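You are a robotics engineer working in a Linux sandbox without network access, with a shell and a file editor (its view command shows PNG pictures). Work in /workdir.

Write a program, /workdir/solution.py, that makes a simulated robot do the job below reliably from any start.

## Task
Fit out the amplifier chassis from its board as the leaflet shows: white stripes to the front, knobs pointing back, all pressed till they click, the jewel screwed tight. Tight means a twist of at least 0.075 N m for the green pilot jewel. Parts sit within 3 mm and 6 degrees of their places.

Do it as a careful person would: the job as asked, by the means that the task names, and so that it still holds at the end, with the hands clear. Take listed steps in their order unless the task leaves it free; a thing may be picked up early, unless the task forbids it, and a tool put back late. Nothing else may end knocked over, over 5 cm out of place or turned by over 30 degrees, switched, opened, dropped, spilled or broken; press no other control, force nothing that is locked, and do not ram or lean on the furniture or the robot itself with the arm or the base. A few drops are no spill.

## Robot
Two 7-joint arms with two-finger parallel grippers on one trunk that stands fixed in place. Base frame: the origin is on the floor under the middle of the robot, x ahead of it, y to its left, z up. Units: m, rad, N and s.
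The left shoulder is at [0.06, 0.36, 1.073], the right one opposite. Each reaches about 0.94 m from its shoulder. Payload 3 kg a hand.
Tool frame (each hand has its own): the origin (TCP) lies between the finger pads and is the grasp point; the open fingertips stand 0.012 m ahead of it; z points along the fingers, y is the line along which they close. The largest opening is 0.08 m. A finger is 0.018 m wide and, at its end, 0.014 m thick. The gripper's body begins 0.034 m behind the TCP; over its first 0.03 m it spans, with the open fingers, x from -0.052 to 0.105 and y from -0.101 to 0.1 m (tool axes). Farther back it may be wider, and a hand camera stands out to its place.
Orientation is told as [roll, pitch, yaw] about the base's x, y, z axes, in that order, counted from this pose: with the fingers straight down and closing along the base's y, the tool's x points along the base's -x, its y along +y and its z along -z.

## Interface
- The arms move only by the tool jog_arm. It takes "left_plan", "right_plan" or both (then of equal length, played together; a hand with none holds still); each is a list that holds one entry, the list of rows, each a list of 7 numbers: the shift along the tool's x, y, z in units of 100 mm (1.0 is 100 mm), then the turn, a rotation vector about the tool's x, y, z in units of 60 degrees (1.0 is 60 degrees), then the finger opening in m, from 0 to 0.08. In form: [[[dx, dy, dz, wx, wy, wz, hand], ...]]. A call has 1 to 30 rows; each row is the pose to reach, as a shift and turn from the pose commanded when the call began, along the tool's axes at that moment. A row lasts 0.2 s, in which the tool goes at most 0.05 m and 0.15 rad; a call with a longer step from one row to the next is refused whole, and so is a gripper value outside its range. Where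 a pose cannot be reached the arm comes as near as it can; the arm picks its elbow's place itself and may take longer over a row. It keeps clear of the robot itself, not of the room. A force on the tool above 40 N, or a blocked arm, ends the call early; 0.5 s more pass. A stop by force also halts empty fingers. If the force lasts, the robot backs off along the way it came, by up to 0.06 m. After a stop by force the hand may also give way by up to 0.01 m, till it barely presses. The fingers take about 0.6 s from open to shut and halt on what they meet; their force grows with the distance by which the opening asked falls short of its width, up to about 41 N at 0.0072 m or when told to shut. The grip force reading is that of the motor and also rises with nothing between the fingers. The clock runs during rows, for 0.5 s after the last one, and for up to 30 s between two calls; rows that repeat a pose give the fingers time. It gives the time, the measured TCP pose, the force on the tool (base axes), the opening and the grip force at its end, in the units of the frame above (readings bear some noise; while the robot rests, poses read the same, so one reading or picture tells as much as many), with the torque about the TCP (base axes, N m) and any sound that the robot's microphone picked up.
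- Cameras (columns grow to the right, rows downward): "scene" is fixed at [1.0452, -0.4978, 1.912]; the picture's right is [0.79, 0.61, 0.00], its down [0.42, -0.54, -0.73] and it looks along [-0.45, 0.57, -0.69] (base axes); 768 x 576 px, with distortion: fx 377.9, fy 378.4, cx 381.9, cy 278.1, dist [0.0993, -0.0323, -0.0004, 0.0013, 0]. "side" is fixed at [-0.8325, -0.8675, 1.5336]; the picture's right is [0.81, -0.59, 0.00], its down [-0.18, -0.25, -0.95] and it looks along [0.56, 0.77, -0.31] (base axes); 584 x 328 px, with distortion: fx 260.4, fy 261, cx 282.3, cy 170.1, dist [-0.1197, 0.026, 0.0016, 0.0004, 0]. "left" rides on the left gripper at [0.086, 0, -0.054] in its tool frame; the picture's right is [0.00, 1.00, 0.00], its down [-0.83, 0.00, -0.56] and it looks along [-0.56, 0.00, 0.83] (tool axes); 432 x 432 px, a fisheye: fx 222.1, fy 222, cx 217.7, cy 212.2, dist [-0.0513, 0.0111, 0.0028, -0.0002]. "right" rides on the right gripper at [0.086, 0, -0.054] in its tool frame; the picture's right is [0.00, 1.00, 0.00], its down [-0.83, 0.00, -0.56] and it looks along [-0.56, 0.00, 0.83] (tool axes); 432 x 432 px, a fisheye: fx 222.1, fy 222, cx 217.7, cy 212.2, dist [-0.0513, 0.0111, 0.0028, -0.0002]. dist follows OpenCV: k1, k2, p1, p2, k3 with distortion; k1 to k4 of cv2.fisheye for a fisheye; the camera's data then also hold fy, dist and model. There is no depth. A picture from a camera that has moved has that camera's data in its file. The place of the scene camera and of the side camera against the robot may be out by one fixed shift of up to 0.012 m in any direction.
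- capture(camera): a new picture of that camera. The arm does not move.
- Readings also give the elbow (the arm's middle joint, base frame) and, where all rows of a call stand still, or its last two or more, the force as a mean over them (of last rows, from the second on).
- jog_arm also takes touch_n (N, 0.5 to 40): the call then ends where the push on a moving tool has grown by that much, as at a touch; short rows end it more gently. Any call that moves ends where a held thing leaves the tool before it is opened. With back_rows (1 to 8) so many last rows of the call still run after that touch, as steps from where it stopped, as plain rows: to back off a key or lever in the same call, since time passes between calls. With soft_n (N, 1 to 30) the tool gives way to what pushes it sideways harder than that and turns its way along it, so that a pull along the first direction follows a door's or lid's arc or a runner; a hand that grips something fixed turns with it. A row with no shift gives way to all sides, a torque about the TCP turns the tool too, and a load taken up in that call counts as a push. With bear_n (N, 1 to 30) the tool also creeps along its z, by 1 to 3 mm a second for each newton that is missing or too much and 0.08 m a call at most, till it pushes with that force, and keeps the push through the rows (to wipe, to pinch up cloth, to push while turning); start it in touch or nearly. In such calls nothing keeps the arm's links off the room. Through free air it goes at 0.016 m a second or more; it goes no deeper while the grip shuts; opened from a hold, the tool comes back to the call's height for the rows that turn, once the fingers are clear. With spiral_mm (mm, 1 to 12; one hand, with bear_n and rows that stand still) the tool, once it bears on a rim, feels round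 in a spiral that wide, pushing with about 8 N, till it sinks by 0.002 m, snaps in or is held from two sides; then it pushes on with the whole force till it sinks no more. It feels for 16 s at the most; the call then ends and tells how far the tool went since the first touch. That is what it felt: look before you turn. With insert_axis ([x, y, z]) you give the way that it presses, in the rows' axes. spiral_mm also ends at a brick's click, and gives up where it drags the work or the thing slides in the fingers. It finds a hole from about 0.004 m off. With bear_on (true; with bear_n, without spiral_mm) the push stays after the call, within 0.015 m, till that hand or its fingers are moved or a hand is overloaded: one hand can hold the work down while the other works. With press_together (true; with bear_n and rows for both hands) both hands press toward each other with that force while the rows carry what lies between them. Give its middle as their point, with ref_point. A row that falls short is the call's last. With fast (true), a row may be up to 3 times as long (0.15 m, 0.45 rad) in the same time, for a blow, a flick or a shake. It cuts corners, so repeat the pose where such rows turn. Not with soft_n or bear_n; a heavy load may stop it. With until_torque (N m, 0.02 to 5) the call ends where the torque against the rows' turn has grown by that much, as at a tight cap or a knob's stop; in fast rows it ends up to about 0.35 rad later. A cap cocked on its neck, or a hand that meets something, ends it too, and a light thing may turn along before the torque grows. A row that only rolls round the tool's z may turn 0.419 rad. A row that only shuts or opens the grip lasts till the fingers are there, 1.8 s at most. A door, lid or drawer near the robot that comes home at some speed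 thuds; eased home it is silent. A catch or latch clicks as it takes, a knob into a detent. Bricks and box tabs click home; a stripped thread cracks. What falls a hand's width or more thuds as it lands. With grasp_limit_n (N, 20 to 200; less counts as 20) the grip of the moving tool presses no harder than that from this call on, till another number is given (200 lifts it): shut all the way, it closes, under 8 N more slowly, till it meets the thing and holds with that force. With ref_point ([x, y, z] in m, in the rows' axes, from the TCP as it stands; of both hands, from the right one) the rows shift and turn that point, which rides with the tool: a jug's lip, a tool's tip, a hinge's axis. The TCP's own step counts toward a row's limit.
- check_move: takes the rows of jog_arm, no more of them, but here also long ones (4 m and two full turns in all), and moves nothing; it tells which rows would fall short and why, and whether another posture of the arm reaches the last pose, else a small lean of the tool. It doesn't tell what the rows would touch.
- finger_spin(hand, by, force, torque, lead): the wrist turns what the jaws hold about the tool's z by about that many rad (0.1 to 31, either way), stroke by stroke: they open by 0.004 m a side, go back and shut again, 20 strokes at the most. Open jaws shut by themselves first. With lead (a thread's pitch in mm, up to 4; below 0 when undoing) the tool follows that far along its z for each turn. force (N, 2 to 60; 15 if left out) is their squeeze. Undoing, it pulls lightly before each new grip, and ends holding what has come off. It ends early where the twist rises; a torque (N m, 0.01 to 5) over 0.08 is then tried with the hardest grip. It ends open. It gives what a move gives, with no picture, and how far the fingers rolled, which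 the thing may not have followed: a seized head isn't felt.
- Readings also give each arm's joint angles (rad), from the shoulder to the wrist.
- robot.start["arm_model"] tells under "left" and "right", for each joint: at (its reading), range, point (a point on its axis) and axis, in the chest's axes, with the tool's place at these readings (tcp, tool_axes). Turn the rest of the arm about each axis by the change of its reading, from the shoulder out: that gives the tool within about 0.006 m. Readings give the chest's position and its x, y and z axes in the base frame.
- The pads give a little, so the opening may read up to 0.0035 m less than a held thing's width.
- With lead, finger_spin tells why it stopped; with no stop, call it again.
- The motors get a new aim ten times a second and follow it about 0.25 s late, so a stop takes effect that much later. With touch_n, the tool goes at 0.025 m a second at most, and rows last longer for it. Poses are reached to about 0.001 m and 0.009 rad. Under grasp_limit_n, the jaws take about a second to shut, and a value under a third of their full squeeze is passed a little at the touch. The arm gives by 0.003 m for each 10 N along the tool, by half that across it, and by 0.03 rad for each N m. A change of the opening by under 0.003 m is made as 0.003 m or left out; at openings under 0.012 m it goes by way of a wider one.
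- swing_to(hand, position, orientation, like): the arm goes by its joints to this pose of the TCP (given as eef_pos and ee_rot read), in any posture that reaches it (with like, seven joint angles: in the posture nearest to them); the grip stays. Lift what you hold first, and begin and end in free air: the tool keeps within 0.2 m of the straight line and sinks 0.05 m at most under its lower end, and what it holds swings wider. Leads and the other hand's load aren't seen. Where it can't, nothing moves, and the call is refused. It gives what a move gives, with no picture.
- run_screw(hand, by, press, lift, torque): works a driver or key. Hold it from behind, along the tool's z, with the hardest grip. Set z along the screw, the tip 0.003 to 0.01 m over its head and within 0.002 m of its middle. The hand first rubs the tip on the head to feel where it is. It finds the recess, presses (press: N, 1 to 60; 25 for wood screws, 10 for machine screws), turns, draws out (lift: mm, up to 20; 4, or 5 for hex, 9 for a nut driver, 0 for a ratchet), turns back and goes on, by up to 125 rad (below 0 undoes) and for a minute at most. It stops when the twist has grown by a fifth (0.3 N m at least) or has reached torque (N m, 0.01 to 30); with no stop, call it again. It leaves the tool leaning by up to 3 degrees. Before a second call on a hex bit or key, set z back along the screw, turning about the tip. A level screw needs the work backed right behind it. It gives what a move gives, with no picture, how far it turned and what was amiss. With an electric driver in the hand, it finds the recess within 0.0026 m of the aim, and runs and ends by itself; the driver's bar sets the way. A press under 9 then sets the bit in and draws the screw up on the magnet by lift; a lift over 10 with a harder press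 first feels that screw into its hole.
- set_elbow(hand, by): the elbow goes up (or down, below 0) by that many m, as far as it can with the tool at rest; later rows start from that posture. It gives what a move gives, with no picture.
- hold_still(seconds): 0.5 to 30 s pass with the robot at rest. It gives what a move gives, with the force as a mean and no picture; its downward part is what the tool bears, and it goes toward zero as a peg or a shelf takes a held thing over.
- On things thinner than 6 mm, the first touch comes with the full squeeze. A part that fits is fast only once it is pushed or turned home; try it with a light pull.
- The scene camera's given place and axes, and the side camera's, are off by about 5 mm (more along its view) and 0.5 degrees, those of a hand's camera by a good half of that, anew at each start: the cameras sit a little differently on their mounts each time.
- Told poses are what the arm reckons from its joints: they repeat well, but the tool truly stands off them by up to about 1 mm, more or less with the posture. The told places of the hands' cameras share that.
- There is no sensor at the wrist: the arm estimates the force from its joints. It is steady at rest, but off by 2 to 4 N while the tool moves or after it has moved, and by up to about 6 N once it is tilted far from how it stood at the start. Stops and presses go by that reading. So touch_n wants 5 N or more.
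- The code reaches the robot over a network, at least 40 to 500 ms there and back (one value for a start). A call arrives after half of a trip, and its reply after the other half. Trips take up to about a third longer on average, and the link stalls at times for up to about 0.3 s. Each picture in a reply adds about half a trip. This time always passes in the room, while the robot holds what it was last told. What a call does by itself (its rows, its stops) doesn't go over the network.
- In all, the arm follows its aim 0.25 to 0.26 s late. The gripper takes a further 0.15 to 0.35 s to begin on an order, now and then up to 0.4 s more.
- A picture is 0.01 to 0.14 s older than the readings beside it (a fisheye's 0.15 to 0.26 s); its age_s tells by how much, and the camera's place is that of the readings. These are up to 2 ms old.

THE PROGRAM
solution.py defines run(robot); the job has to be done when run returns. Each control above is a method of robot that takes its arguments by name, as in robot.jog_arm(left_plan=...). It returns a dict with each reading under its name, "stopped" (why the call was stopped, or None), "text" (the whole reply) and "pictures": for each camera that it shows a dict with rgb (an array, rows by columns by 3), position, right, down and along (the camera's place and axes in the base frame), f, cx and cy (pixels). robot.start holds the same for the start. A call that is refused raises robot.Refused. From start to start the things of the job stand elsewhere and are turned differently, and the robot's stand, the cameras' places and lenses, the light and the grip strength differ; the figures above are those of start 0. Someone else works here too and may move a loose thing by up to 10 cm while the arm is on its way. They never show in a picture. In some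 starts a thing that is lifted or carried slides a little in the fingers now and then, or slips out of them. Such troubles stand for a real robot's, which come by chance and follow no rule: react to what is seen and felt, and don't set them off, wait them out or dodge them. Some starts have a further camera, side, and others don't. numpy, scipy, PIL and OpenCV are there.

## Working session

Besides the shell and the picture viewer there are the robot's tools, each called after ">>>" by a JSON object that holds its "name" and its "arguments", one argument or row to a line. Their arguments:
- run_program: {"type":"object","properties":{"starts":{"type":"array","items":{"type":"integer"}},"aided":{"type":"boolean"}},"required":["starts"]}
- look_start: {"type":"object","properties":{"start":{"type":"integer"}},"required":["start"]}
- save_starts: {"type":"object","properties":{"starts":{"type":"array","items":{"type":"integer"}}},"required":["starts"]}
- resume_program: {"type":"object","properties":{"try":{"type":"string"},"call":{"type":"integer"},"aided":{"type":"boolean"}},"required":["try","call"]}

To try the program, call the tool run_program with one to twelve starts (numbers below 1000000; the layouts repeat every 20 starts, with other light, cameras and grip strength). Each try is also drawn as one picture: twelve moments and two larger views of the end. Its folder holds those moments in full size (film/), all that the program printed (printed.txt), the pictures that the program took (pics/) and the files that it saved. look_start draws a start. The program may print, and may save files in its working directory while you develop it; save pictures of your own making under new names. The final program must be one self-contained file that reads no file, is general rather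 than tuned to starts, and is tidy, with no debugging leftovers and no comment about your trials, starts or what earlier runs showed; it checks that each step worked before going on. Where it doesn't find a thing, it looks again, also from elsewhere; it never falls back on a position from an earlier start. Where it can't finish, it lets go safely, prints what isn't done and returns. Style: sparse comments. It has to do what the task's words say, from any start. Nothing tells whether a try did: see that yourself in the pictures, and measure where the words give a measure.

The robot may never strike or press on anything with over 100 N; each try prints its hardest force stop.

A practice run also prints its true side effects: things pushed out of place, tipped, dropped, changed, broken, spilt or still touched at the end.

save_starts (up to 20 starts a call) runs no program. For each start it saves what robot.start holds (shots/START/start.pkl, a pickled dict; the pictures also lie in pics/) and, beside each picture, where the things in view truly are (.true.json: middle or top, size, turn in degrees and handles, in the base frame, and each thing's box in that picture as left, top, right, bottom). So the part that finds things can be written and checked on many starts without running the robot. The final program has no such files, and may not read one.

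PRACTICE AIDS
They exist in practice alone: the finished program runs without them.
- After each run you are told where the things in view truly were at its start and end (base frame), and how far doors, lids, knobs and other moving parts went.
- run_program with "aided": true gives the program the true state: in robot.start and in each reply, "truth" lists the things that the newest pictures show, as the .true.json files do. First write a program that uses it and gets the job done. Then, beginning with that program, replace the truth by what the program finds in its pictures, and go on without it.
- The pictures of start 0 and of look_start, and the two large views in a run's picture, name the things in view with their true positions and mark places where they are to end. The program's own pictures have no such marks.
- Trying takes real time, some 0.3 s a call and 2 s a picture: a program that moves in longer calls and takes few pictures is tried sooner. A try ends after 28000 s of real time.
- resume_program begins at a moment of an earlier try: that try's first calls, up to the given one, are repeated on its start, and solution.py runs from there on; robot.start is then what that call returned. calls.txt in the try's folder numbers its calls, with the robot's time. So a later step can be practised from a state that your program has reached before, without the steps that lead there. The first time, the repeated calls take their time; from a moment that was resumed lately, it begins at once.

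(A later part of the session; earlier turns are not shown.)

>>> {"name": "run_program", "arguments": {
  "starts": [1,2,3,4],
  "aided": true
}}

```text
start 1: the program ran to its end; ended at 471 s after 260 calls; force stops 2, the hardest at 43 N; side effects: none; picture: runs/012_start1/film.png
truly, at the start (base frame, m): blue filter can middle [0.75, 0.365, 0.934], turned -65.0 degrees; brown-based rectifier valve middle [0.75, 0.29, 0.937], turned -120.0 degrees; tall power valve middle [0.825, 0.29, 0.947], turned -75.0 degrees; tall power valve middle [0.825, 0.365, 0.947], turned -110.0 degrees; small preamp valve middle [0.825, -0.172, 0.924], turned -90.0 degrees; small preamp valve middle [0.825, -0.227, 0.924], turned -90.0 degrees; small preamp valve middle [0.825, -0.282, 0.924], turned -90.0 degrees; valve shield middle [0.75, -0.172, 0.926], turned -90.0 degrees; valve shield middle [0.75, -0.227, 0.926], turned -90.0 degrees; valve shield middle [0.75, -0.282, 0.926], turned -90.0 degrees; oxblood pointer knob middle [0.68, 0.29, 0.904], turned -50.0 degrees; oxblood pointer knob middle [0.68, 0.365, 0.904], turned -115.0 degrees; green pilot jewel middle [0.68, -0.225, 0.903], turned -90.0 degrees; flux cleaner spray trigger middle [0.955, -0.39, 1.06], turned to -0.0 degrees (shut 0.0, open 20.0); amplifier chassis middle [0.763, 0.05, 0.954], turned -90.0 degrees; pedal enclosure middle [0.925, -0.24, 0.895], turned 180.0 degrees
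truly, at the end (base frame, m): blue filter can middle [0.747, 0.195, 0.982], turned -90.0 degrees; brown-based rectifier valve middle [0.749, 0.125, 0.987], turned -98.0 degrees; tall power valve middle [0.815, 0.09, 0.996], turned -101.0 degrees; tall power valve middle [0.815, 0.02, 0.995], turned -90.0 degrees; small preamp valve middle [0.748, 0.026, 0.976], turned -143.0 degrees; small preamp valve middle [0.747, -0.029, 0.975], turned -8.0 degrees; small preamp valve middle [0.747, -0.085, 0.975], turned -50.0 degrees; valve shield middle [0.747, 0.025, 0.976], turned -112.0 degrees; valve shield middle [0.747, -0.03, 0.976], turned -6.0 degrees; valve shield middle [0.747, -0.085, 0.976], turned -50.0 degrees; oxblood pointer knob middle [0.697, 0.0, 0.954], turned -91.0 degrees; oxblood pointer knob middle [0.697, -0.06, 0.954], turned -90.0 degrees; green pilot jewel middle [0.697, 0.16, 0.957], turned 176.0 degrees; amplifier chassis middle [0.763, 0.05, 0.954], turned -90.0 degrees; amplifier kit board middle [0.755, 0.05, 0.894], turned -90.0 degrees; flux cleaner spray trigger middle [0.955, -0.39, 1.06], turned to -0.0 degrees (shut 0.0, open 20.0)
truly, parts that move: flux cleaner spray trigger turns from 0 (shut) to 20 (open) degrees: -0 at the start, -0 to -0 on the way, -0 at the end; cell tester test button slides from 0 (shut) to 4 (open) mm: -0 at the start, -0 to -0 on the way, -0 at the end; tester bay spring contact slides from 0 (shut) to 5 (open) mm: -0 at the start, -0 to -0 on the way, -0 at the end
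 
    true over #51: off [ 0.  -0.5  0.3] yaw -111.0 tilt 0 
  touch 52.4: t=382.2 p=[0.7478, 0.0258, 1.0494] F=[-0.5, -1.2, 1.3] w=0.0284 stopped in row 3 (right hand): the force on the tool changed by as much as was asked; the commanded pose now l
  spiral [ 0.0017  0.0012 -0.0008]: t=398.7 p=[0.7487, 0.0262, 0.9962] F=[-10.2, -5.3, 5.4] w=0.0284 the right tool went since the first touch: [0.001, 0.0009, -0.0108] heard: snap stopped in row 3 (right hand): it sank and bears again, or is held from two sides; the commanded pose is now t
  open: t=400.1 p=[0.7486, 0.0269, 0.9959] F=[0.5, -1.3, 0.2] w=0.0423
    true done #52: off [ 0.  0. -0.] yaw -112.0 tilt 0 
shield right [ 0.75  -0.227  0.895] -> [ 0.747 -0.03   0.945] room 13.1 [-40.  40.   0.]
    true hover #53: off [0. 0. 0.] yaw -90.0 tilt 0 
  grip: t=410.7 p=[0.7498, -0.2268, 0.9468] F=[-1.2, -0.5, 0.4] w=0.0279
  lift: t=411.9 p=[0.75, -0.2269, 0.959] F=[0.1, -0.3, 0.5] w=0.0279
    true lifted #54: off [ 0.  -0.1  0. ] yaw -90.0 tilt 0 
    true over #55: off [-0.2 -0.4  0.3] yaw -10.0 tilt 0 
  touch 9.9: t=422.3 p=[0.7468, -0.0303, 1.0069] F=[-0.1, 0.4, 1.0] w=0.0279 stopped in row 4 (right hand): the force on the tool changed by as much as was asked; the commanded pose now l
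  spiral [ 0.      0.0009 -0.0018]: t=435.8 p=[0.747, -0.0291, 0.9952] F=[-4.6, -1.3, 2.1] w=0.0275 the right tool went since the first touch: [0.0001, 0.0013, -0.0118] heard: snap stopped in row 3 (right hand): it sank and bears again, or is held from two sides; the commanded pose is now t
  open: t=437.4 p=[0.747, -0.0291, 0.9952] F=[-0.1, -0.3, 0.3] w=0.0423
    true done #56: off [ 0.  0. -0.] yaw -6.0 tilt 0 
shield right [ 0.75  -0.282  0.895] -> [ 0.747 -0.085  0.945] room 13.1 [ 0. 40.  0.]
    true hover #57: off [0. 0. 0.] yaw -90.0 tilt 0 
  grip: t=447.2 p=[0.7506, -0.2819, 0.9471] F=[0.0, -0.9, 1.4] w=0.0284
  lift: t=448.4 p=[0.75, -0.2817, 0.9589] F=[-0.5, -0.4, 0.9] w=0.0284
    true lifted #58: off [-1.  -0.3  0.1] yaw -90.0 tilt 0 
    true over #59: off [-0.4 -0.3  0.6] yaw -50.0 tilt 0 
  touch 1.3: t=459.2 p=[0.7473, -0.0842, 0.9983] F=[-1.1, 0.1, 1.0] w=0.0284 stopped in row 5 (right hand): the force on the tool changed by as much as was asked; the commanded pose now l
  press [0.0001 0.0012 0.    ]: t=461.5 p=[0.7471, -0.0838, 0.997] F=[-9.1, -1.4, 29.0] w=0.0284 heard: snap
  open: t=463.3 p=[0.7471, -0.0838, 0.997] F=[-1.1, 0.3, 0.2] w=0.0423
    true done #60: off [ 0.  0. -0.] yaw -50.0 tilt 0

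start 2: the program ran to its end; ended at 488 s after 260 calls; force stops 3, the hardest at 44 N; side effects: none; picture: runs/012_start2/film.png
truly, at the start (base frame, m): blue filter can middle [0.75, 0.365, 0.934], turned -65.0 degrees; brown-based rectifier valve middle [0.75, 0.29, 0.937], turned -120.0 degrees; tall power valve middle [0.825, 0.29, 0.947], turned -75.0 degrees; tall power valve middle [0.825, 0.365, 0.947], turned -110.0 degrees; small preamp valve middle [0.825, -0.172, 0.924], turned -90.0 degrees; small preamp valve middle [0.825, -0.227, 0.924], turned -90.0 degrees; small preamp valve middle [0.825, -0.282, 0.924], turned -90.0 degrees; valve shield middle [0.75, -0.172, 0.926], turned -90.0 degrees; valve shield middle [0.75, -0.227, 0.926], turned -90.0 degrees; valve shield middle [0.75, -0.282, 0.926], turned -90.0 degrees; oxblood pointer knob middle [0.68, 0.29, 0.904], turned -50.0 degrees; oxblood pointer knob middle [0.68, 0.365, 0.904], turned -115.0 degrees; green pilot jewel middle [0.68, -0.225, 0.903], turned -90.0 degrees
truly, at the end (base frame, m): blue filter can middle [0.746, 0.198, 0.982], turned -89.0 degrees; brown-based rectifier valve middle [0.746, 0.128, 0.985], turned -90.0 degrees; tall power valve middle [0.815, 0.092, 0.995], turned -90.0 degrees; tall power valve middle [0.814, 0.022, 0.995], turned -90.0 degrees; small preamp valve middle [0.745, 0.026, 0.975], turned -140.0 degrees; small preamp valve middle [0.745, -0.028, 0.975], turned -11.0 degrees; small preamp valve middle [0.745, -0.083, 0.975], turned -50.0 degrees; valve shield middle [0.745, 0.028, 0.976], turned -109.0 degrees; valve shield middle [0.745, -0.027, 0.976], turned -5.0 degrees; valve shield middle [0.745, -0.082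, 0.976], turned -50.0 degrees; oxblood pointer knob middle [0.695, 0.003, 0.954], turned -91.0 degrees; oxblood pointer knob middle [0.679, 0.367, 0.904], turned -115.0 degrees; green pilot jewel middle [0.696, 0.163, 0.956], turned 43.0 degrees; amplifier chassis middle [0.761, 0.052, 0.954], turned -90.0 degrees; amplifier kit board middle [0.754, 0.052, 0.894], turned -90.0 degrees; flux cleaner spray trigger middle [0.955, -0.39, 1.06], turned to -0.0 degrees (shut 0.0, open 20.0)
truly, parts that move: flux cleaner spray trigger turns from 0 (shut) to 20 (open) degrees: -0 at the start, -0 to -0 on the way, -0 at the end; cell tester test button slides from 0 (shut) to 4 (open) mm: -0 at the start, -0 to -0 on the way, -0 at the end; tester bay spring contact slides from 0 (shut) to 5 (open) mm: -0 at the start, -0 to -0 on the way, -0 at the end; power supply output button slides from 0 (shut) to 4 (open) mm: -0 at the start, -0 to -0 on the way, -0 at the end; power supply voltage selector turns from 0 (shut) to 270 (open) degrees: 0 at the start, 0 to 0 on the way, 0 at the end
ed by as much as was asked; the commanded pose now 
  spiral [-0.0026  0.0023 -0.0003]: t=423.8 p=[0.7444, 0.0273, 0.9967] F=[0.8, -0.7, 3.0] w=0.0285 the right tool went since the first touch: [-0.0017, 0.002, -0.0133] heard: snap stopped in row 3 (right hand): it sank and bears again, or is held from two sides; the commanded pose is now t
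  open: t=424.9 p=[0.7443, 0.0274, 0.9966] F=[0.3, -0.6, 2.4] w=0.0425
    true done #52: off [-2.  3. -0.] yaw -109.0 tilt 0 !!!!
shield right [ 0.75  -0.227  0.895] -> [ 0.747 -0.03   0.945] room 13.1 [-40.  40.   0.]
    true hover #53: off [-2.  2.  0.] yaw -90.0 tilt 0 
  grip: t=435.8 p=[0.7482, -0.2251, 0.9468] F=[-0.4, -0.5, 1.5] w=0.0273
  lift: t=436.9 p=[0.748, -0.2251, 0.9585] F=[1.0, -0.1, 0.8] w=0.0273
    true lifted #54: off [ 0.  -0.9  0.5] yaw -85.0 tilt 1 
    true over #55: off [0.  0.3 0.5] yaw -5.0 tilt 0 
  touch 12.7: t=445.6 p=[0.7464, -0.0295, 1.0097] F=[-0.2, 1.6, 2.0] w=0.0273 stopped in row 3 (right hand): the force on the tool changed by as much as was asked; the commanded pose now l
  spiral [-0.002   0.0029 -0.0011]: t=453.6 p=[0.745, -0.0271, 0.9959] F=[0.3, -0.4, 3.7] w=0.0273 the right tool went since the first touch: [-0.0018, 0.0022, -0.0135] heard: snap stopped in row 3 (right hand): it sank and bears again, or is held from two sides; the commanded pose is now t
  open: t=454.7 p=[0.7455, -0.0275, 0.9949] F=[0.9, 0.5, 3.0] w=0.0425
    true done #56: off [-2.  3. -0.] yaw -5.0 tilt 0 !!!!
shield right [ 0.75  -0.282  0.895] -> [ 0.747 -0.085  0.945] room 13.9 [ 0. 40.  0.]
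    true hover #57: off [-2.  2.  0.] yaw -90.0 tilt 0 
  grip: t=462.9 p=[0.7486, -0.2802, 0.9474] F=[0.5, -0.9, 1.7] w=0.0285
  lift: t=464.0 p=[0.7486, -0.2802, 0.9596] F=[0.7, -0.1, 0.7] w=0.0285
    true lifted #58: off [-0.6 -0.8 -0.6] yaw -90.0 tilt 0 
    true over #59: off [-0.2 -0.7  0.5] yaw -50.0 tilt 0 
  touch 10.4: t=473.8 p=[0.7461, -0.0844, 1.0074] F=[0.3, 1.4, 1.1] w=0.0285 stopped in row 4 (right hand): the force on the tool changed by as much as was asked; the commanded pose now l
  spiral [-0.0017  0.0034  0.    ]: t=479.6 p=[0.7453, -0.0816, 0.997] F=[0.1, 0.1, 3.3] w=0.0285 the right tool went since the first touch: [-0.0007, 0.0028, -0.0101] heard: snap stopped in row 3 (right hand): it sank and bears again, or is held from two sides; the commanded pose is now t
  open: t=480.7 p=[0.7453, -0.0815, 0.9969] F=[0.9, 0.3, 2.7] w=0.0425
    true done #60: off [-2.  3. -0.] yaw -50.0 tilt 0 !!!!

start 3: the program ran to its end; ended at 448 s after 260 calls; force stops 2, the hardest at 43 N; side effects: none; picture: runs/012_start3/film.png
truly, at the start (base frame, m): blue filter can middle [0.75, 0.365, 0.934], turned -65.0 degrees; brown-based rectifier valve middle [0.75, 0.29, 0.937], turned -120.0 degrees; tall power valve middle [0.825, 0.29, 0.947], turned -75.0 degrees; tall power valve middle [0.825, 0.365, 0.947], turned -110.0 degrees; small preamp valve middle [0.825, -0.172, 0.924], turned -90.0 degrees; small preamp valve middle [0.825, -0.227, 0.924], turned -90.0 degrees; small preamp valve middle [0.825, -0.282, 0.924], turned -90.0 degrees; valve shield middle [0.75, -0.172, 0.926], turned -90.0 degrees; valve shield middle [0.75, -0.227, 0.926], turned -90.0 degrees; valve shield middle [0.75, -0.282, 0.926], turned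 -90.0 degrees; oxblood pointer knob middle [0.68, 0.29, 0.904], turned -50.0 degrees; oxblood pointer knob middle [0.68, 0.365, 0.904], turned -115.0 degrees; green pilot jewel middle [0.68, -0.225, 0.903], turned -90.0 degrees; flux cleaner spray trigger middle [0.955, -0.389, 1.06], turned to -0.0 degrees (shut 0.0, open 20.0); amplifier chassis middle [0.763, 0.05, 0.954], turned -90.0 degrees; amplifier kit board middle [0.755, 0.05, 0.894], turned -90.0 degrees
truly, at the end (base frame, m): blue filter can middle [0.748, 0.195, 0.982], turned -90.0 degrees; brown-based rectifier valve middle [0.748, 0.125, 0.985], turned -91.0 degrees; tall power valve middle [0.812, 0.091, 0.997], turned -101.0 degrees; tall power valve middle [0.894, 0.31, 0.905], turned -53.0 degrees; valve shield middle [0.75, 0.024, 0.978], turned -60.0 degrees; valve shield middle [0.747, -0.03, 0.976], turned -10.0 degrees; valve shield middle [0.747, -0.085, 0.976], turned -51.0 degrees; oxblood pointer knob middle [0.698, 0.0, 0.954], turned -91.0 degrees; oxblood pointer knob middle [0.697, -0.06, 0.954], turned -90.0 degrees; green pilot jewel middle [0.698, 0.16, 0.957], turned 85.0 degrees; amplifier chassis middle [0.764, 0.05, 0.954], turned -90.0 degrees; amplifier kit board middle [0.756, 0.05, 0.894], turned -90.0 degrees; amplifier leaflet middle [0.752, 0.642, 1.013], turned -93.0 degrees; pedal enclosure middle [0.925, -0.24, 0.895], turned -180.0 degrees
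truly, parts that move: flux cleaner spray trigger turns from 0 (shut) to 20 (open) degrees: -0 at the start, -0 to -0 on the way, -0 at the end; cell tester test button slides from 0 (shut) to 4 (open) mm: -0 at the start, -0 to -0 on the way, -0 at the end; tester bay spring contact slides from 0 (shut) to 5 (open) mm: -0 at the start, -0 to -0 on the way, -0 at the end
 
    true over #51: off [0.4 0.1 0.2] yaw -110.0 tilt 1 
  touch 1.7: t=391.3 p=[0.7477, 0.0251, 0.9987] F=[0.2, 0.7, 1.6] w=0.0285 stopped in row 5 (right hand): the force on the tool changed by as much as was asked; the commanded pose now l
  press [0.0004 0.0001 0.0001]: t=393.5 p=[0.7474, 0.0251, 0.9971] F=[-6.7, -2.8, 29.5] w=0.0285 heard: snap
  open: t=395.5 p=[0.7475, 0.0251, 0.9972] F=[-0.8, 1.1, 0.4] w=0.0425
    true done #52: off [ 1.  0. -0.] yaw -110.0 tilt 0 
shield right [ 0.75  -0.227  0.895] -> [ 0.747 -0.03   0.945] room 13.1 [-40.  40.   0.]
    true hover #53: off [0. 0. 0.] yaw -90.0 tilt 0 
  grip: t=405.0 p=[0.7498, -0.2266, 0.947] F=[-0.1, 0.2, -0.1] w=0.0281
  lift: t=406.1 p=[0.7499, -0.2269, 0.9591] F=[-0.5, 0.5, -0.6] w=0.0281
    true lifted #54: off [ 0.1 -0.1 -0.1] yaw -90.0 tilt 0 
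    true over #55: off [ 0.2  0.1 -0.3] yaw -10.0 tilt 0 
  touch 10.1: t=415.0 p=[0.7467, -0.0299, 1.0071] F=[-1.7, 0.5, 1.5] w=0.0281 stopped in row 4 (right hand): the force on the tool changed by as much as was asked; the commanded pose now l
  spiral [0.0004 0.0004 0.0003]: t=418.1 p=[0.7474, -0.0296, 0.9973] F=[-3.2, -0.9, -0.5] w=0.0281 the right tool went since the first touch: [0.0009, 0.0002, -0.0099] heard: snap stopped in row 3 (right hand): it sank and bears again, or is held from two sides; the commanded pose is now t
  open: t=419.7 p=[0.7474, -0.0297, 0.9973] F=[-0.6, -0.3, -0.9] w=0.0421
    true done #56: off [ 0.  0. -0.] yaw -10.0 tilt 0 
shield right [ 0.75  -0.282  0.895] -> [ 0.747 -0.085  0.945] room 13.1 [ 0. 40.  0.]
    true hover #57: off [0. 0. 0.] yaw -90.0 tilt 0 
  grip: t=428.4 p=[0.7504, -0.2819, 0.9472] F=[-0.5, 0.1, 0.1] w=0.0285
  lift: t=429.6 p=[0.7503, -0.282, 0.9591] F=[-0.7, -0.3, -1.0] w=0.0285
    true lifted #58: off [-0.3  0.  -0.1] yaw -90.0 tilt 0 
    true over #59: off [-0.5 -0.8  0. ] yaw -50.0 tilt 0 
  touch 10.1: t=437.5 p=[0.7473, -0.0852, 1.0071] F=[0.0, 0.1, -0.2] w=0.0285 stopped in row 4 (right hand): the force on the tool changed by as much as was asked; the commanded pose now l
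  spiral [0.0008 0.001  0.0004]: t=441.7 p=[0.7478, -0.084, 0.9974] F=[-5.0, -0.7, 2.7] w=0.0285 the right tool went since the first touch: [0.0005, 0.0012, -0.0099] heard: snap stopped in row 3 (right hand): it sank and bears again, or is held from two sides; the commanded pose is now t
  open: t=443.1 p=[0.7477, -0.084, 0.9973] F=[-1.7, 0.5, 0.3] w=0.0425
    true done #60: off [ 0.  0. -0.] yaw -51.0 tilt 0

start 4: the program ran to its end; ended at 536 s after 248 calls; force stops 1, the hardest at 44 N; side effects: none; picture: runs/012_start4/film.png
truly, at the start (base frame, m): blue filter can middle [0.75, 0.365, 0.934], turned -65.0 degrees; brown-based rectifier valve middle [0.75, 0.29, 0.937], turned -120.0 degrees; tall power valve middle [0.825, 0.29, 0.947], turned -75.0 degrees; tall power valve middle [0.825, 0.365, 0.947], turned -110.0 degrees; small preamp valve middle [0.825, -0.172, 0.924], turned -90.0 degrees; small preamp valve middle [0.825, -0.227, 0.924], turned -90.0 degrees; small preamp valve middle [0.825, -0.282, 0.924], turned -90.0 degrees; valve shield middle [0.75, -0.172, 0.926], turned -90.0 degrees; valve shield middle [0.75, -0.227, 0.926], turned -90.0 degrees; valve shield middle [0.75, -0.282, 0.926], turned -90.0 degrees; oxblood pointer knob middle [0.68, 0.29, 0.904], turned -50.0 degrees; oxblood pointer knob middle [0.68, 0.365, 0.904], turned -115.0 degrees; green pilot jewel middle [0.68, -0.225, 0.903], turned -90.0 degrees; amplifier chassis middle [0.763, 0.05, 0.954], turned -90.0 degrees; amplifier kit board middle [0.755, 0.05, 0.894], turned -90.0 degrees
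truly, at the end (base frame, m): blue filter can middle [0.748, 0.196, 0.982], turned -90.0 degrees; brown-based rectifier valve middle [0.75, 0.126, 0.987], turned -91.0 degrees; tall power valve middle [0.816, 0.09, 0.996], turned -99.0 degrees; tall power valve middle [0.814, 0.021, 0.995], turned -90.0 degrees; small preamp valve middle [0.747, 0.025, 0.975], turned -140.0 degrees; small preamp valve middle [0.746, -0.029, 0.975], turned -10.0 degrees; small preamp valve middle [0.746, -0.085, 0.975], turned -50.0 degrees; valve shield middle [0.747, 0.026, 0.976], turned -110.0 degrees; valve shield middle [0.747, -0.029, 0.976], turned -9.0 degrees; valve shield middle [0.747, -0.084, 0.976], turned -51.0 degrees; oxblood pointer knob middle [0.697, 0.001, 0.954], turned -90.0 degrees; oxblood pointer knob middle [0.697, -0.059, 0.954], turned -90.0 degrees; green pilot jewel middle [0.698, 0.161, 0.956], turned 125.0 degrees; amplifier chassis middle [0.763, 0.051, 0.954], turned -90.0 degrees; amplifier kit board middle [0.756, 0.05, 0.894], turned -90.0 degrees; flux cleaner spray trigger middle [0.955, -0.39, 1.06], turned to -0.0 degrees (shut 0.0, open 20.0)
truly, parts that move: flux cleaner spray trigger turns from 0 (shut) to 20 (open) degrees: -0 at the start, -0 to -0 on the way, -0 at the end; tester bay spring contact slides from 0 (shut) to 5 (open) mm: -0 at the start, -0 to -0 on the way, -0 at the end; cell tester test button slides from 0 (shut) to 4 (open) mm: -0 at the start, -0 to -0 on the way, -0 at the end
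e is now t
  open: t=468.4 p=[0.7474, 0.0261, 0.9971] F=[-0.8, 1.1, -1.4] w=0.0425 head pan, tilt: [0.073, 0.616]
    true done #52: off [ 0.  1. -0.] yaw -110.0 tilt 0 
shield right [ 0.75  -0.227  0.895] -> [ 0.747 -0.03   0.945] room 13.1 [-40.  40.   0.]
    true hover #53: off [-1.  0.  0.] yaw -90.0 tilt 0 
  grip: t=478.6 p=[0.7494, -0.2274, 0.9463] F=[-0.5, 1.0, 0.9] w=0.0278 head pan, tilt: [0.073, 0.616]
  lift: t=480.0 p=[0.7491, -0.2274, 0.9585] F=[-1.2, 1.4, 0.2] w=0.0278 head pan, tilt: [0.073, 0.616]
    true lifted #54: off [-0.1  0.4  0.5] yaw -90.0 tilt 0 
    true over #55: off [-0.2  0.2  1.2] yaw -10.0 tilt 0 
  touch 9.2: t=490.2 p=[0.7475, -0.0299, 1.0062] F=[-0.8, 1.4, 0.8] w=0.0278 head pan, tilt: [0.073, 0.616] stopped in row 4 (right hand): the force on the tool changed by as much as was asked; the commanded pose now l
  spiral [ 0.0001  0.0009 -0.0008]: t=494.6 p=[0.7471, -0.0291, 0.9962] F=[-3.3, -0.6, 2.2] w=0.0278 the right tool went since the first touch: [-0.0002, 0.0007, -0.0099] head pan, tilt: [0.073, 0.616] heard: snap stopped in row 3 (right hand): it sank and bears again, or is held from two sides; the commanded pose is now t
  open: t=496.4 p=[0.7471, -0.0291, 0.9962] F=[0.0, 1.1, 1.1] w=0.042 head pan, tilt: [0.073, 0.616]
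    true done #56: off [ 0.  1. -0.] yaw -9.0 tilt 0 
shield right [ 0.75  -0.282  0.895] -> [ 0.747 -0.085  0.945] room 13.9 [ 0. 40.  0.]
    true hover #57: off [-1.  0.  0.] yaw -90.0 tilt 0 
  grip: t=506.1 p=[0.7502, -0.2821, 0.9469] F=[0.2, 1.6, 1.7] w=0.0283 head pan, tilt: [0.073, 0.616]
  lift: t=507.5 p=[0.75, -0.2819, 0.9588] F=[0.2, 1.3, -0.1] w=0.0283 head pan, tilt: [0.073, 0.616]
    true lifted #58: off [-1.  -0.1  0.2] yaw -90.0 tilt 0 
    true over #59: off [-0.4 -0.6  0.1] yaw -50.0 tilt 0 
  touch 9.8: t=517.9 p=[0.7473, -0.0852, 1.0068] F=[-0.1, 0.6, 0.3] w=0.0283 head pan, tilt: [0.073, 0.616] stopped in row 4 (right hand): the force on the tool changed by as much as was asked; the commanded pose now l
  spiral [ 0.      0.0011 -0.0005]: t=527.5 p=[0.747, -0.0839, 0.9965] F=[3.6, 3.3, 0.6] w=0.0283 the right tool went since the first touch: [-0.0001, 0.0013, -0.0103] head pan, tilt: [0.073, 0.616] heard: snap stopped in row 3 (right hand): it sank and bears again, or is held from two sides; the commanded pose is now t
  open: t=528.9 p=[0.7468, -0.0839, 0.9962] F=[0.5, 0.6, -0.5] w=0.0425 head pan, tilt: [0.073, 0.616]
    true done #60: off [ 0.  1. -0.] yaw -51.0 tilt 0
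```

```bash
cd /workdir; for d in $(ls -d runs/* | tail -4); do echo == $d; grep -n "!!!!\|HARD\|TRAVEL\|DESCENT\|Error\|thud\|left the" $d/printed.txt | cut -c1-220 | head -20; done
```

```text
== runs/012_start1
40:  HARD [-0.001   0.0005 -0.0033]: t=149.3 p=[0.696, -0.0595, 0.9582] F=[-4.0, 3.5, 5.6] w=0.0217 heard: snap stopped in row 7 (left hand): the force on the tool passed its limit at 43 N (the readings are from after th
101:    true done #40: off [2. 3. 3.] yaw -144.0 tilt 8 !!!!
== runs/012_start2
33:  TRAVEL False 0.09645610398965976 0.9904 [ 6.980e-01 -3.000e-04  9.904e-01] [0.68   0.365  0.9904]
36:  DESCENT: t=175.0 p=[0.6811, 0.1838, 0.9658] F=[-5.1, -2.7, 0.0] w=0.0428 stopped in row 7 (left hand): the force on the tool passed its limit at 44 N (the readings are from after the 
39:    true lifted #14: off [  12.5 -182.5  -15.6] yaw -91.0 tilt 0 !!!!
40:    true over #15: off [ -2.3  62.9 -18. ] yaw -91.0 tilt 0 !!!!
43:  HARD [ 0.0004 -0.0015  0.0087]: t=187.9 p=[0.6974, -0.0615, 0.9702] F=[-1.4, 0.1, 2.1] w=0.0102 stopped in row 4 (left hand): the force on the tool passed its limit at 42 N (the readings are from after the 
44:  NOSNAP !!!!
46:    true done #16: off [-2. 63.  0.] yaw -91.0 tilt 0 !!!!
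56:    true done #20: off [-3.  2.  1.] yaw -89.0 tilt 1 !!!!
75:    true done #28: off [-3.  2.  1.] yaw -90.0 tilt 1 !!!!
95:    true done #36: off [-1.  3.  0.] yaw -89.0 tilt 0 !!!!
105:    true done #40: off [-2.  3. -0.] yaw -140.0 tilt 0 !!!!
115:    true done #44: off [-2.  3. -0.] yaw -11.0 tilt 0 !!!!
125:    true done #48: off [-2.  3. -0.] yaw -50.0 tilt 0 !!!!
135:    true done #52: off [-2.  3. -0.] yaw -109.0 tilt 0 !!!!
145:    true done #56: off [-2.  3. -0.] yaw -5.0 tilt 0 !!!!
155:    true done #60: off [-2.  3. -0.] yaw -50.0 tilt 0 !!!!
== runs/012_start3
29:  HARD [ 0.0011 -0.0002 -0.0029]: t=128.2 p=[0.6981, -0.0002, 0.9586] F=[-3.4, 0.2, 4.9] w=0.0211 heard: snap stopped in row 7 (left hand): the force on the tool passed its limit at 42 N (the readings are from after t
66:  TRAVEL False 0.0010871402628512827 1.1360000000000001 [0.827 0.289 1.136] [0.817 0.02  1.121]
67:  travel: t=209.4 p=[0.8272, 0.2891, 1.1056] F=[1.1, -0.9, -1.5] w=0.0 stopped in row 4 (left hand): the held thing left the tool; the commanded pose is now the measured one
68:    true over #27: off [  66.8   20.9 -185.6] yaw -53.0 tilt 104 !!!!
72:  HARD [0.0063 0.0923 0.0269]: t=241.3 p=[0.8233, 0.1123, 1.0539] F=[-1.6, 1.1, 3.0] w=0.0 stopped in row 6 (left hand): the force on the tool passed its limit at 43 N (the readings are from after the 
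73:  NOSNAP !!!!
75:    true done #28: off [-5. 71.  4.] yaw -101.0 tilt 5 !!!!
== runs/012_start4
70:    true done #28: off [-3.  1.  0.] yaw -90.0 tilt 0 !!!!
89:  HARD [0.0008 0.0009 0.0002]: t=341.8 p=[0.7478, 0.1959, 1.0072] F=[-3.5, 0.6, 4.2] w=0.0343 head pan, tilt: [0.073, 0.616] heard: snap stopped in row 6 (left hand): the force on the tool passed its limit at 44 N (th
101:    true done #40: off [1. 0. 1.] yaw -140.0 tilt 3 !!!!
111:    true done #44: off [-1.  2.  1.] yaw -10.0 tilt 3 !!!!
```

```bash
cd /workdir && ls && ls dev runs && wc -l dev/*.py && cat dev/p1_model.py
```

```text
__pycache__
dev
pics
runs
shots
solution.py
start0
tab.py
dev:
aided_job.py
base.py
exp_tail.py
geo.py
mont.py
p1_model.py
p2_arm.py

runs:
002_start0
003_start0
004_start0
005_start0
006_start0
007_start0
008_start0
009_start0
010_start0
011_start0
012_start1
012_start2
012_start3
012_start4
  179 dev/aided_job.py
   84 dev/base.py
   10 dev/exp_tail.py
   43 dev/geo.py
   23 dev/mont.py
  152 dev/p1_model.py
   89 dev/p2_arm.py
  580 total
"""Fits out the valve amplifier chassis from its kit board, in the leaflet's order."""
from dataclasses import dataclass

import cv2
import numpy as np
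from scipy import ndimage
from scipy.optimize import least_squares
from scipy.spatial.transform import Rotation

rad = np.radians
UP = np.array([0.0, 0.0, 1.0])
FINGERS_DOWN = np.diag([-1.0, 1.0, -1.0])


# ---------------------------------------------------------------- the kit

@dataclass(frozen=True)
class Kind:
    """A kind of part. Heights count from its seat, the face that it stands on."""
    name: str
    radius: float
    height: float
    waist: float       # radius where it is gripped
    grip: float        # height of the TCP
    pins: float        # how far it reaches below its seat
    cup: float         # height of its cup on the board
    travel: float      # from the first touch on the rim to fully home
    keyed: bool


JEWEL = Kind('jewel', 0.0105, 0.017, 0.0105, 0.0150, 0.0, 0.0, 0.005, False)
KNOB = Kind('knob', 0.011, 0.018, 0.011, 0.0165, 0.0, 0.0, 0.012, True)
POWER = Kind('power valve', 0.016, 0.088, 0.015, 0.070, 0.013, 0.014, 0.013, True)
RECTIFIER = Kind('rectifier', 0.016, 0.068, 0.014, 0.050, 0.013, 0.014, 0.013, True)
CAN = Kind('filter can', 0.017, 0.063, 0.017, 0.050, 0.013, 0.014, 0.013, True)
PREAMP = Kind('preamp valve', 0.0105, 0.045, 0.0105, 0.032, 0.008, 0.010, 0.007, False)
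SHIELD = Kind('shield', 0.014, 0.062, 0.014, 0.052, 0.0, 0.0, 0.009, False)

# Chassis frame: origin mid deck, x to the back, y to the left.
DECK = (0.0875, 0.18)
DECK_HEIGHT = 0.048
PILOT = (-0.068, 0.11)
SHAFTS = [(-0.068, -0.05), (-0.068, -0.11)]
OCTALS = [(0.052, 0.04), (0.052, -0.03), (-0.018, 0.075), (-0.018, 0.145)]
NOVALS = [(-0.018, -0.025), (-0.018, -0.08), (-0.018, -0.135)]
OCTAL_TOP, NOVAL_TOP = 0.014, 0.012
TRANSFORMERS = [((0.052, 0.132), (0.027, 0.046), 0.070), ((0.054, -0.125), (0.024, 0.040), 0.056)]
BOARD = ((-0.01, 0.0), (0.115, 0.36))
LEAFLET = (0.193, 0.42, 0.265)

# The leaflet's steps: kind, place on the deck, height of the seat over the deck.
STEPS = ([(JEWEL, PILOT, 0.005)] + [(KNOB, p, 0.002) for p in SHAFTS]
         + [(POWER, p, OCTAL_TOP) for p in OCTALS[:2]]
         + [(RECTIFIER, OCTALS[2], OCTAL_TOP), (CAN, OCTALS[3], OCTAL_TOP)]
         + [(PREAMP, p, NOVAL_TOP + 0.001) for p in NOVALS] + [(SHIELD, p, 0.002) for p in NOVALS])


@dataclass(eq=False)
class Part:
    kind: Kind
    seat: np.ndarray
    turn: float = 0.0      # 0: stripe to the robot, pointer away from it


@dataclass
class Frame:
    origin: np.ndarray
    yaw: float

    def at(self, xy, z=0.0):
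        return self.origin + yawed(self.yaw) @ [xy[0], xy[1], z]

    def local(self, points):
        return (points - self.origin) @ yawed(self.yaw)


def yawed(angle):
    c, s = np.cos(angle), np.sin(angle)
    return np.array([[c, -s, 0], [s, c, 0], [0, 0, 1.0]])


def wrap(angle):
    return (angle + np.pi) % (2 * np.pi) - np.pi


def tool_axes(yaw, tilt):
    """Jaws level, fingers leaning by tilt toward the direction yaw."""
    return Rotation.from_euler('yz', [-tilt, yaw]).as_matrix() @ FINGERS_DOWN


# ---------------------------------------------------------------- clearance and reach

def box_shell(x, y, z, pitch=0.008):
    axes = [np.linspace(a, b, int(np.ceil(abs(b - a) / pitch)) + 1) for a, b in (x, y, z)]
    grid = np.stack(np.meshgrid(*axes, indexing='ij'), -1)
    inner = np.zeros(grid.shape[:3], bool)
    inner[1:-1, 1:-1, 1:-1] = True
    return grid[~inner]


HAND = np.vstack([
    box_shell((-0.021, 0.021), (-0.102, 0.102), (-0.034, -0.05)),
    box_shell((-0.026, 0.026), (-0.102, 0.102), (-0.065, -0.13), 0.018),
    box_shell((-0.052, -0.028), (-0.017, 0.017), (-0.046, -0.087), 0.012),
    box_shell((0.074, 0.112), (-0.013, 0.013), (-0.048, -0.09), 0.013),
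    box_shell((0.03, 0.074), (-0.005, 0.005), (-0.07, -0.09), 0.015),
    box_shell((-0.045, 0.045), (-0.045, 0.045), (-0.11, -0.24), 0.03)])
FINGER = np.vstack([box_shell((-0.009, 0.009), (0, 0.015), (0.012, -0.006), 0.006),
                    box_shell((-0.0105, 0.0105), (0.005, 0.027), (-0.018, -0.034), 0.008)])


def hand_points(opening):
    finger = FINGER + [0, opening / 2, 0]
    return np.vstack([HAND, finger, finger * [1, -1, 1]])


def column(side, above):
    return np.hypot(np.maximum(side, 0), np.maximum(above, 0)) + np.minimum(np.maximum(side, above), 0)


def post(centre, radius, top):
    def distance(p):
        return column(np.hypot(p[..., 0] - centre[0], p[..., 1] - centre[1]) - radius, p[..., 2] - top)
    return distance


def block(frame, centre, half, top, slope=0.0):
    def distance(p):
        q = frame.local(p) - [*centre, 0]
        side = column(np.abs(q[..., 0]) - half[0], np.abs(q[..., 1]) - half[1])
        return column(side, (q[..., 2] - top - slope * q[..., 0]) / np.hypot(1, slope))
    return distance


def body(part):
    return post(part.seat, part.kind.radius, part.seat[2] + part.kind.height)


def clearance(points, obstacles):
    return np.min([distance(points).min(-1) for distance in obstacles], 0)


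def reach_margin(side, position, axes):
    """Metres left before the arm is stretched out; below 0 also where the wrist runs out of turn."""
    fingers = axes[:, 2]
    arm = position - 0.207 * fingers - [0.06, 0.36 if side == 'left' else -0.36, 1.073]
    along = arm @ fingers
    across = arm - along * fingers
    twist = np.arctan2(-across @ axes[:, 1], -across @ axes[:, 0])
    if abs(twist) > rad(105):
        return -1.0
    return 0.7194 - np.hypot(np.linalg.norm(across) - 0.088, along)
```

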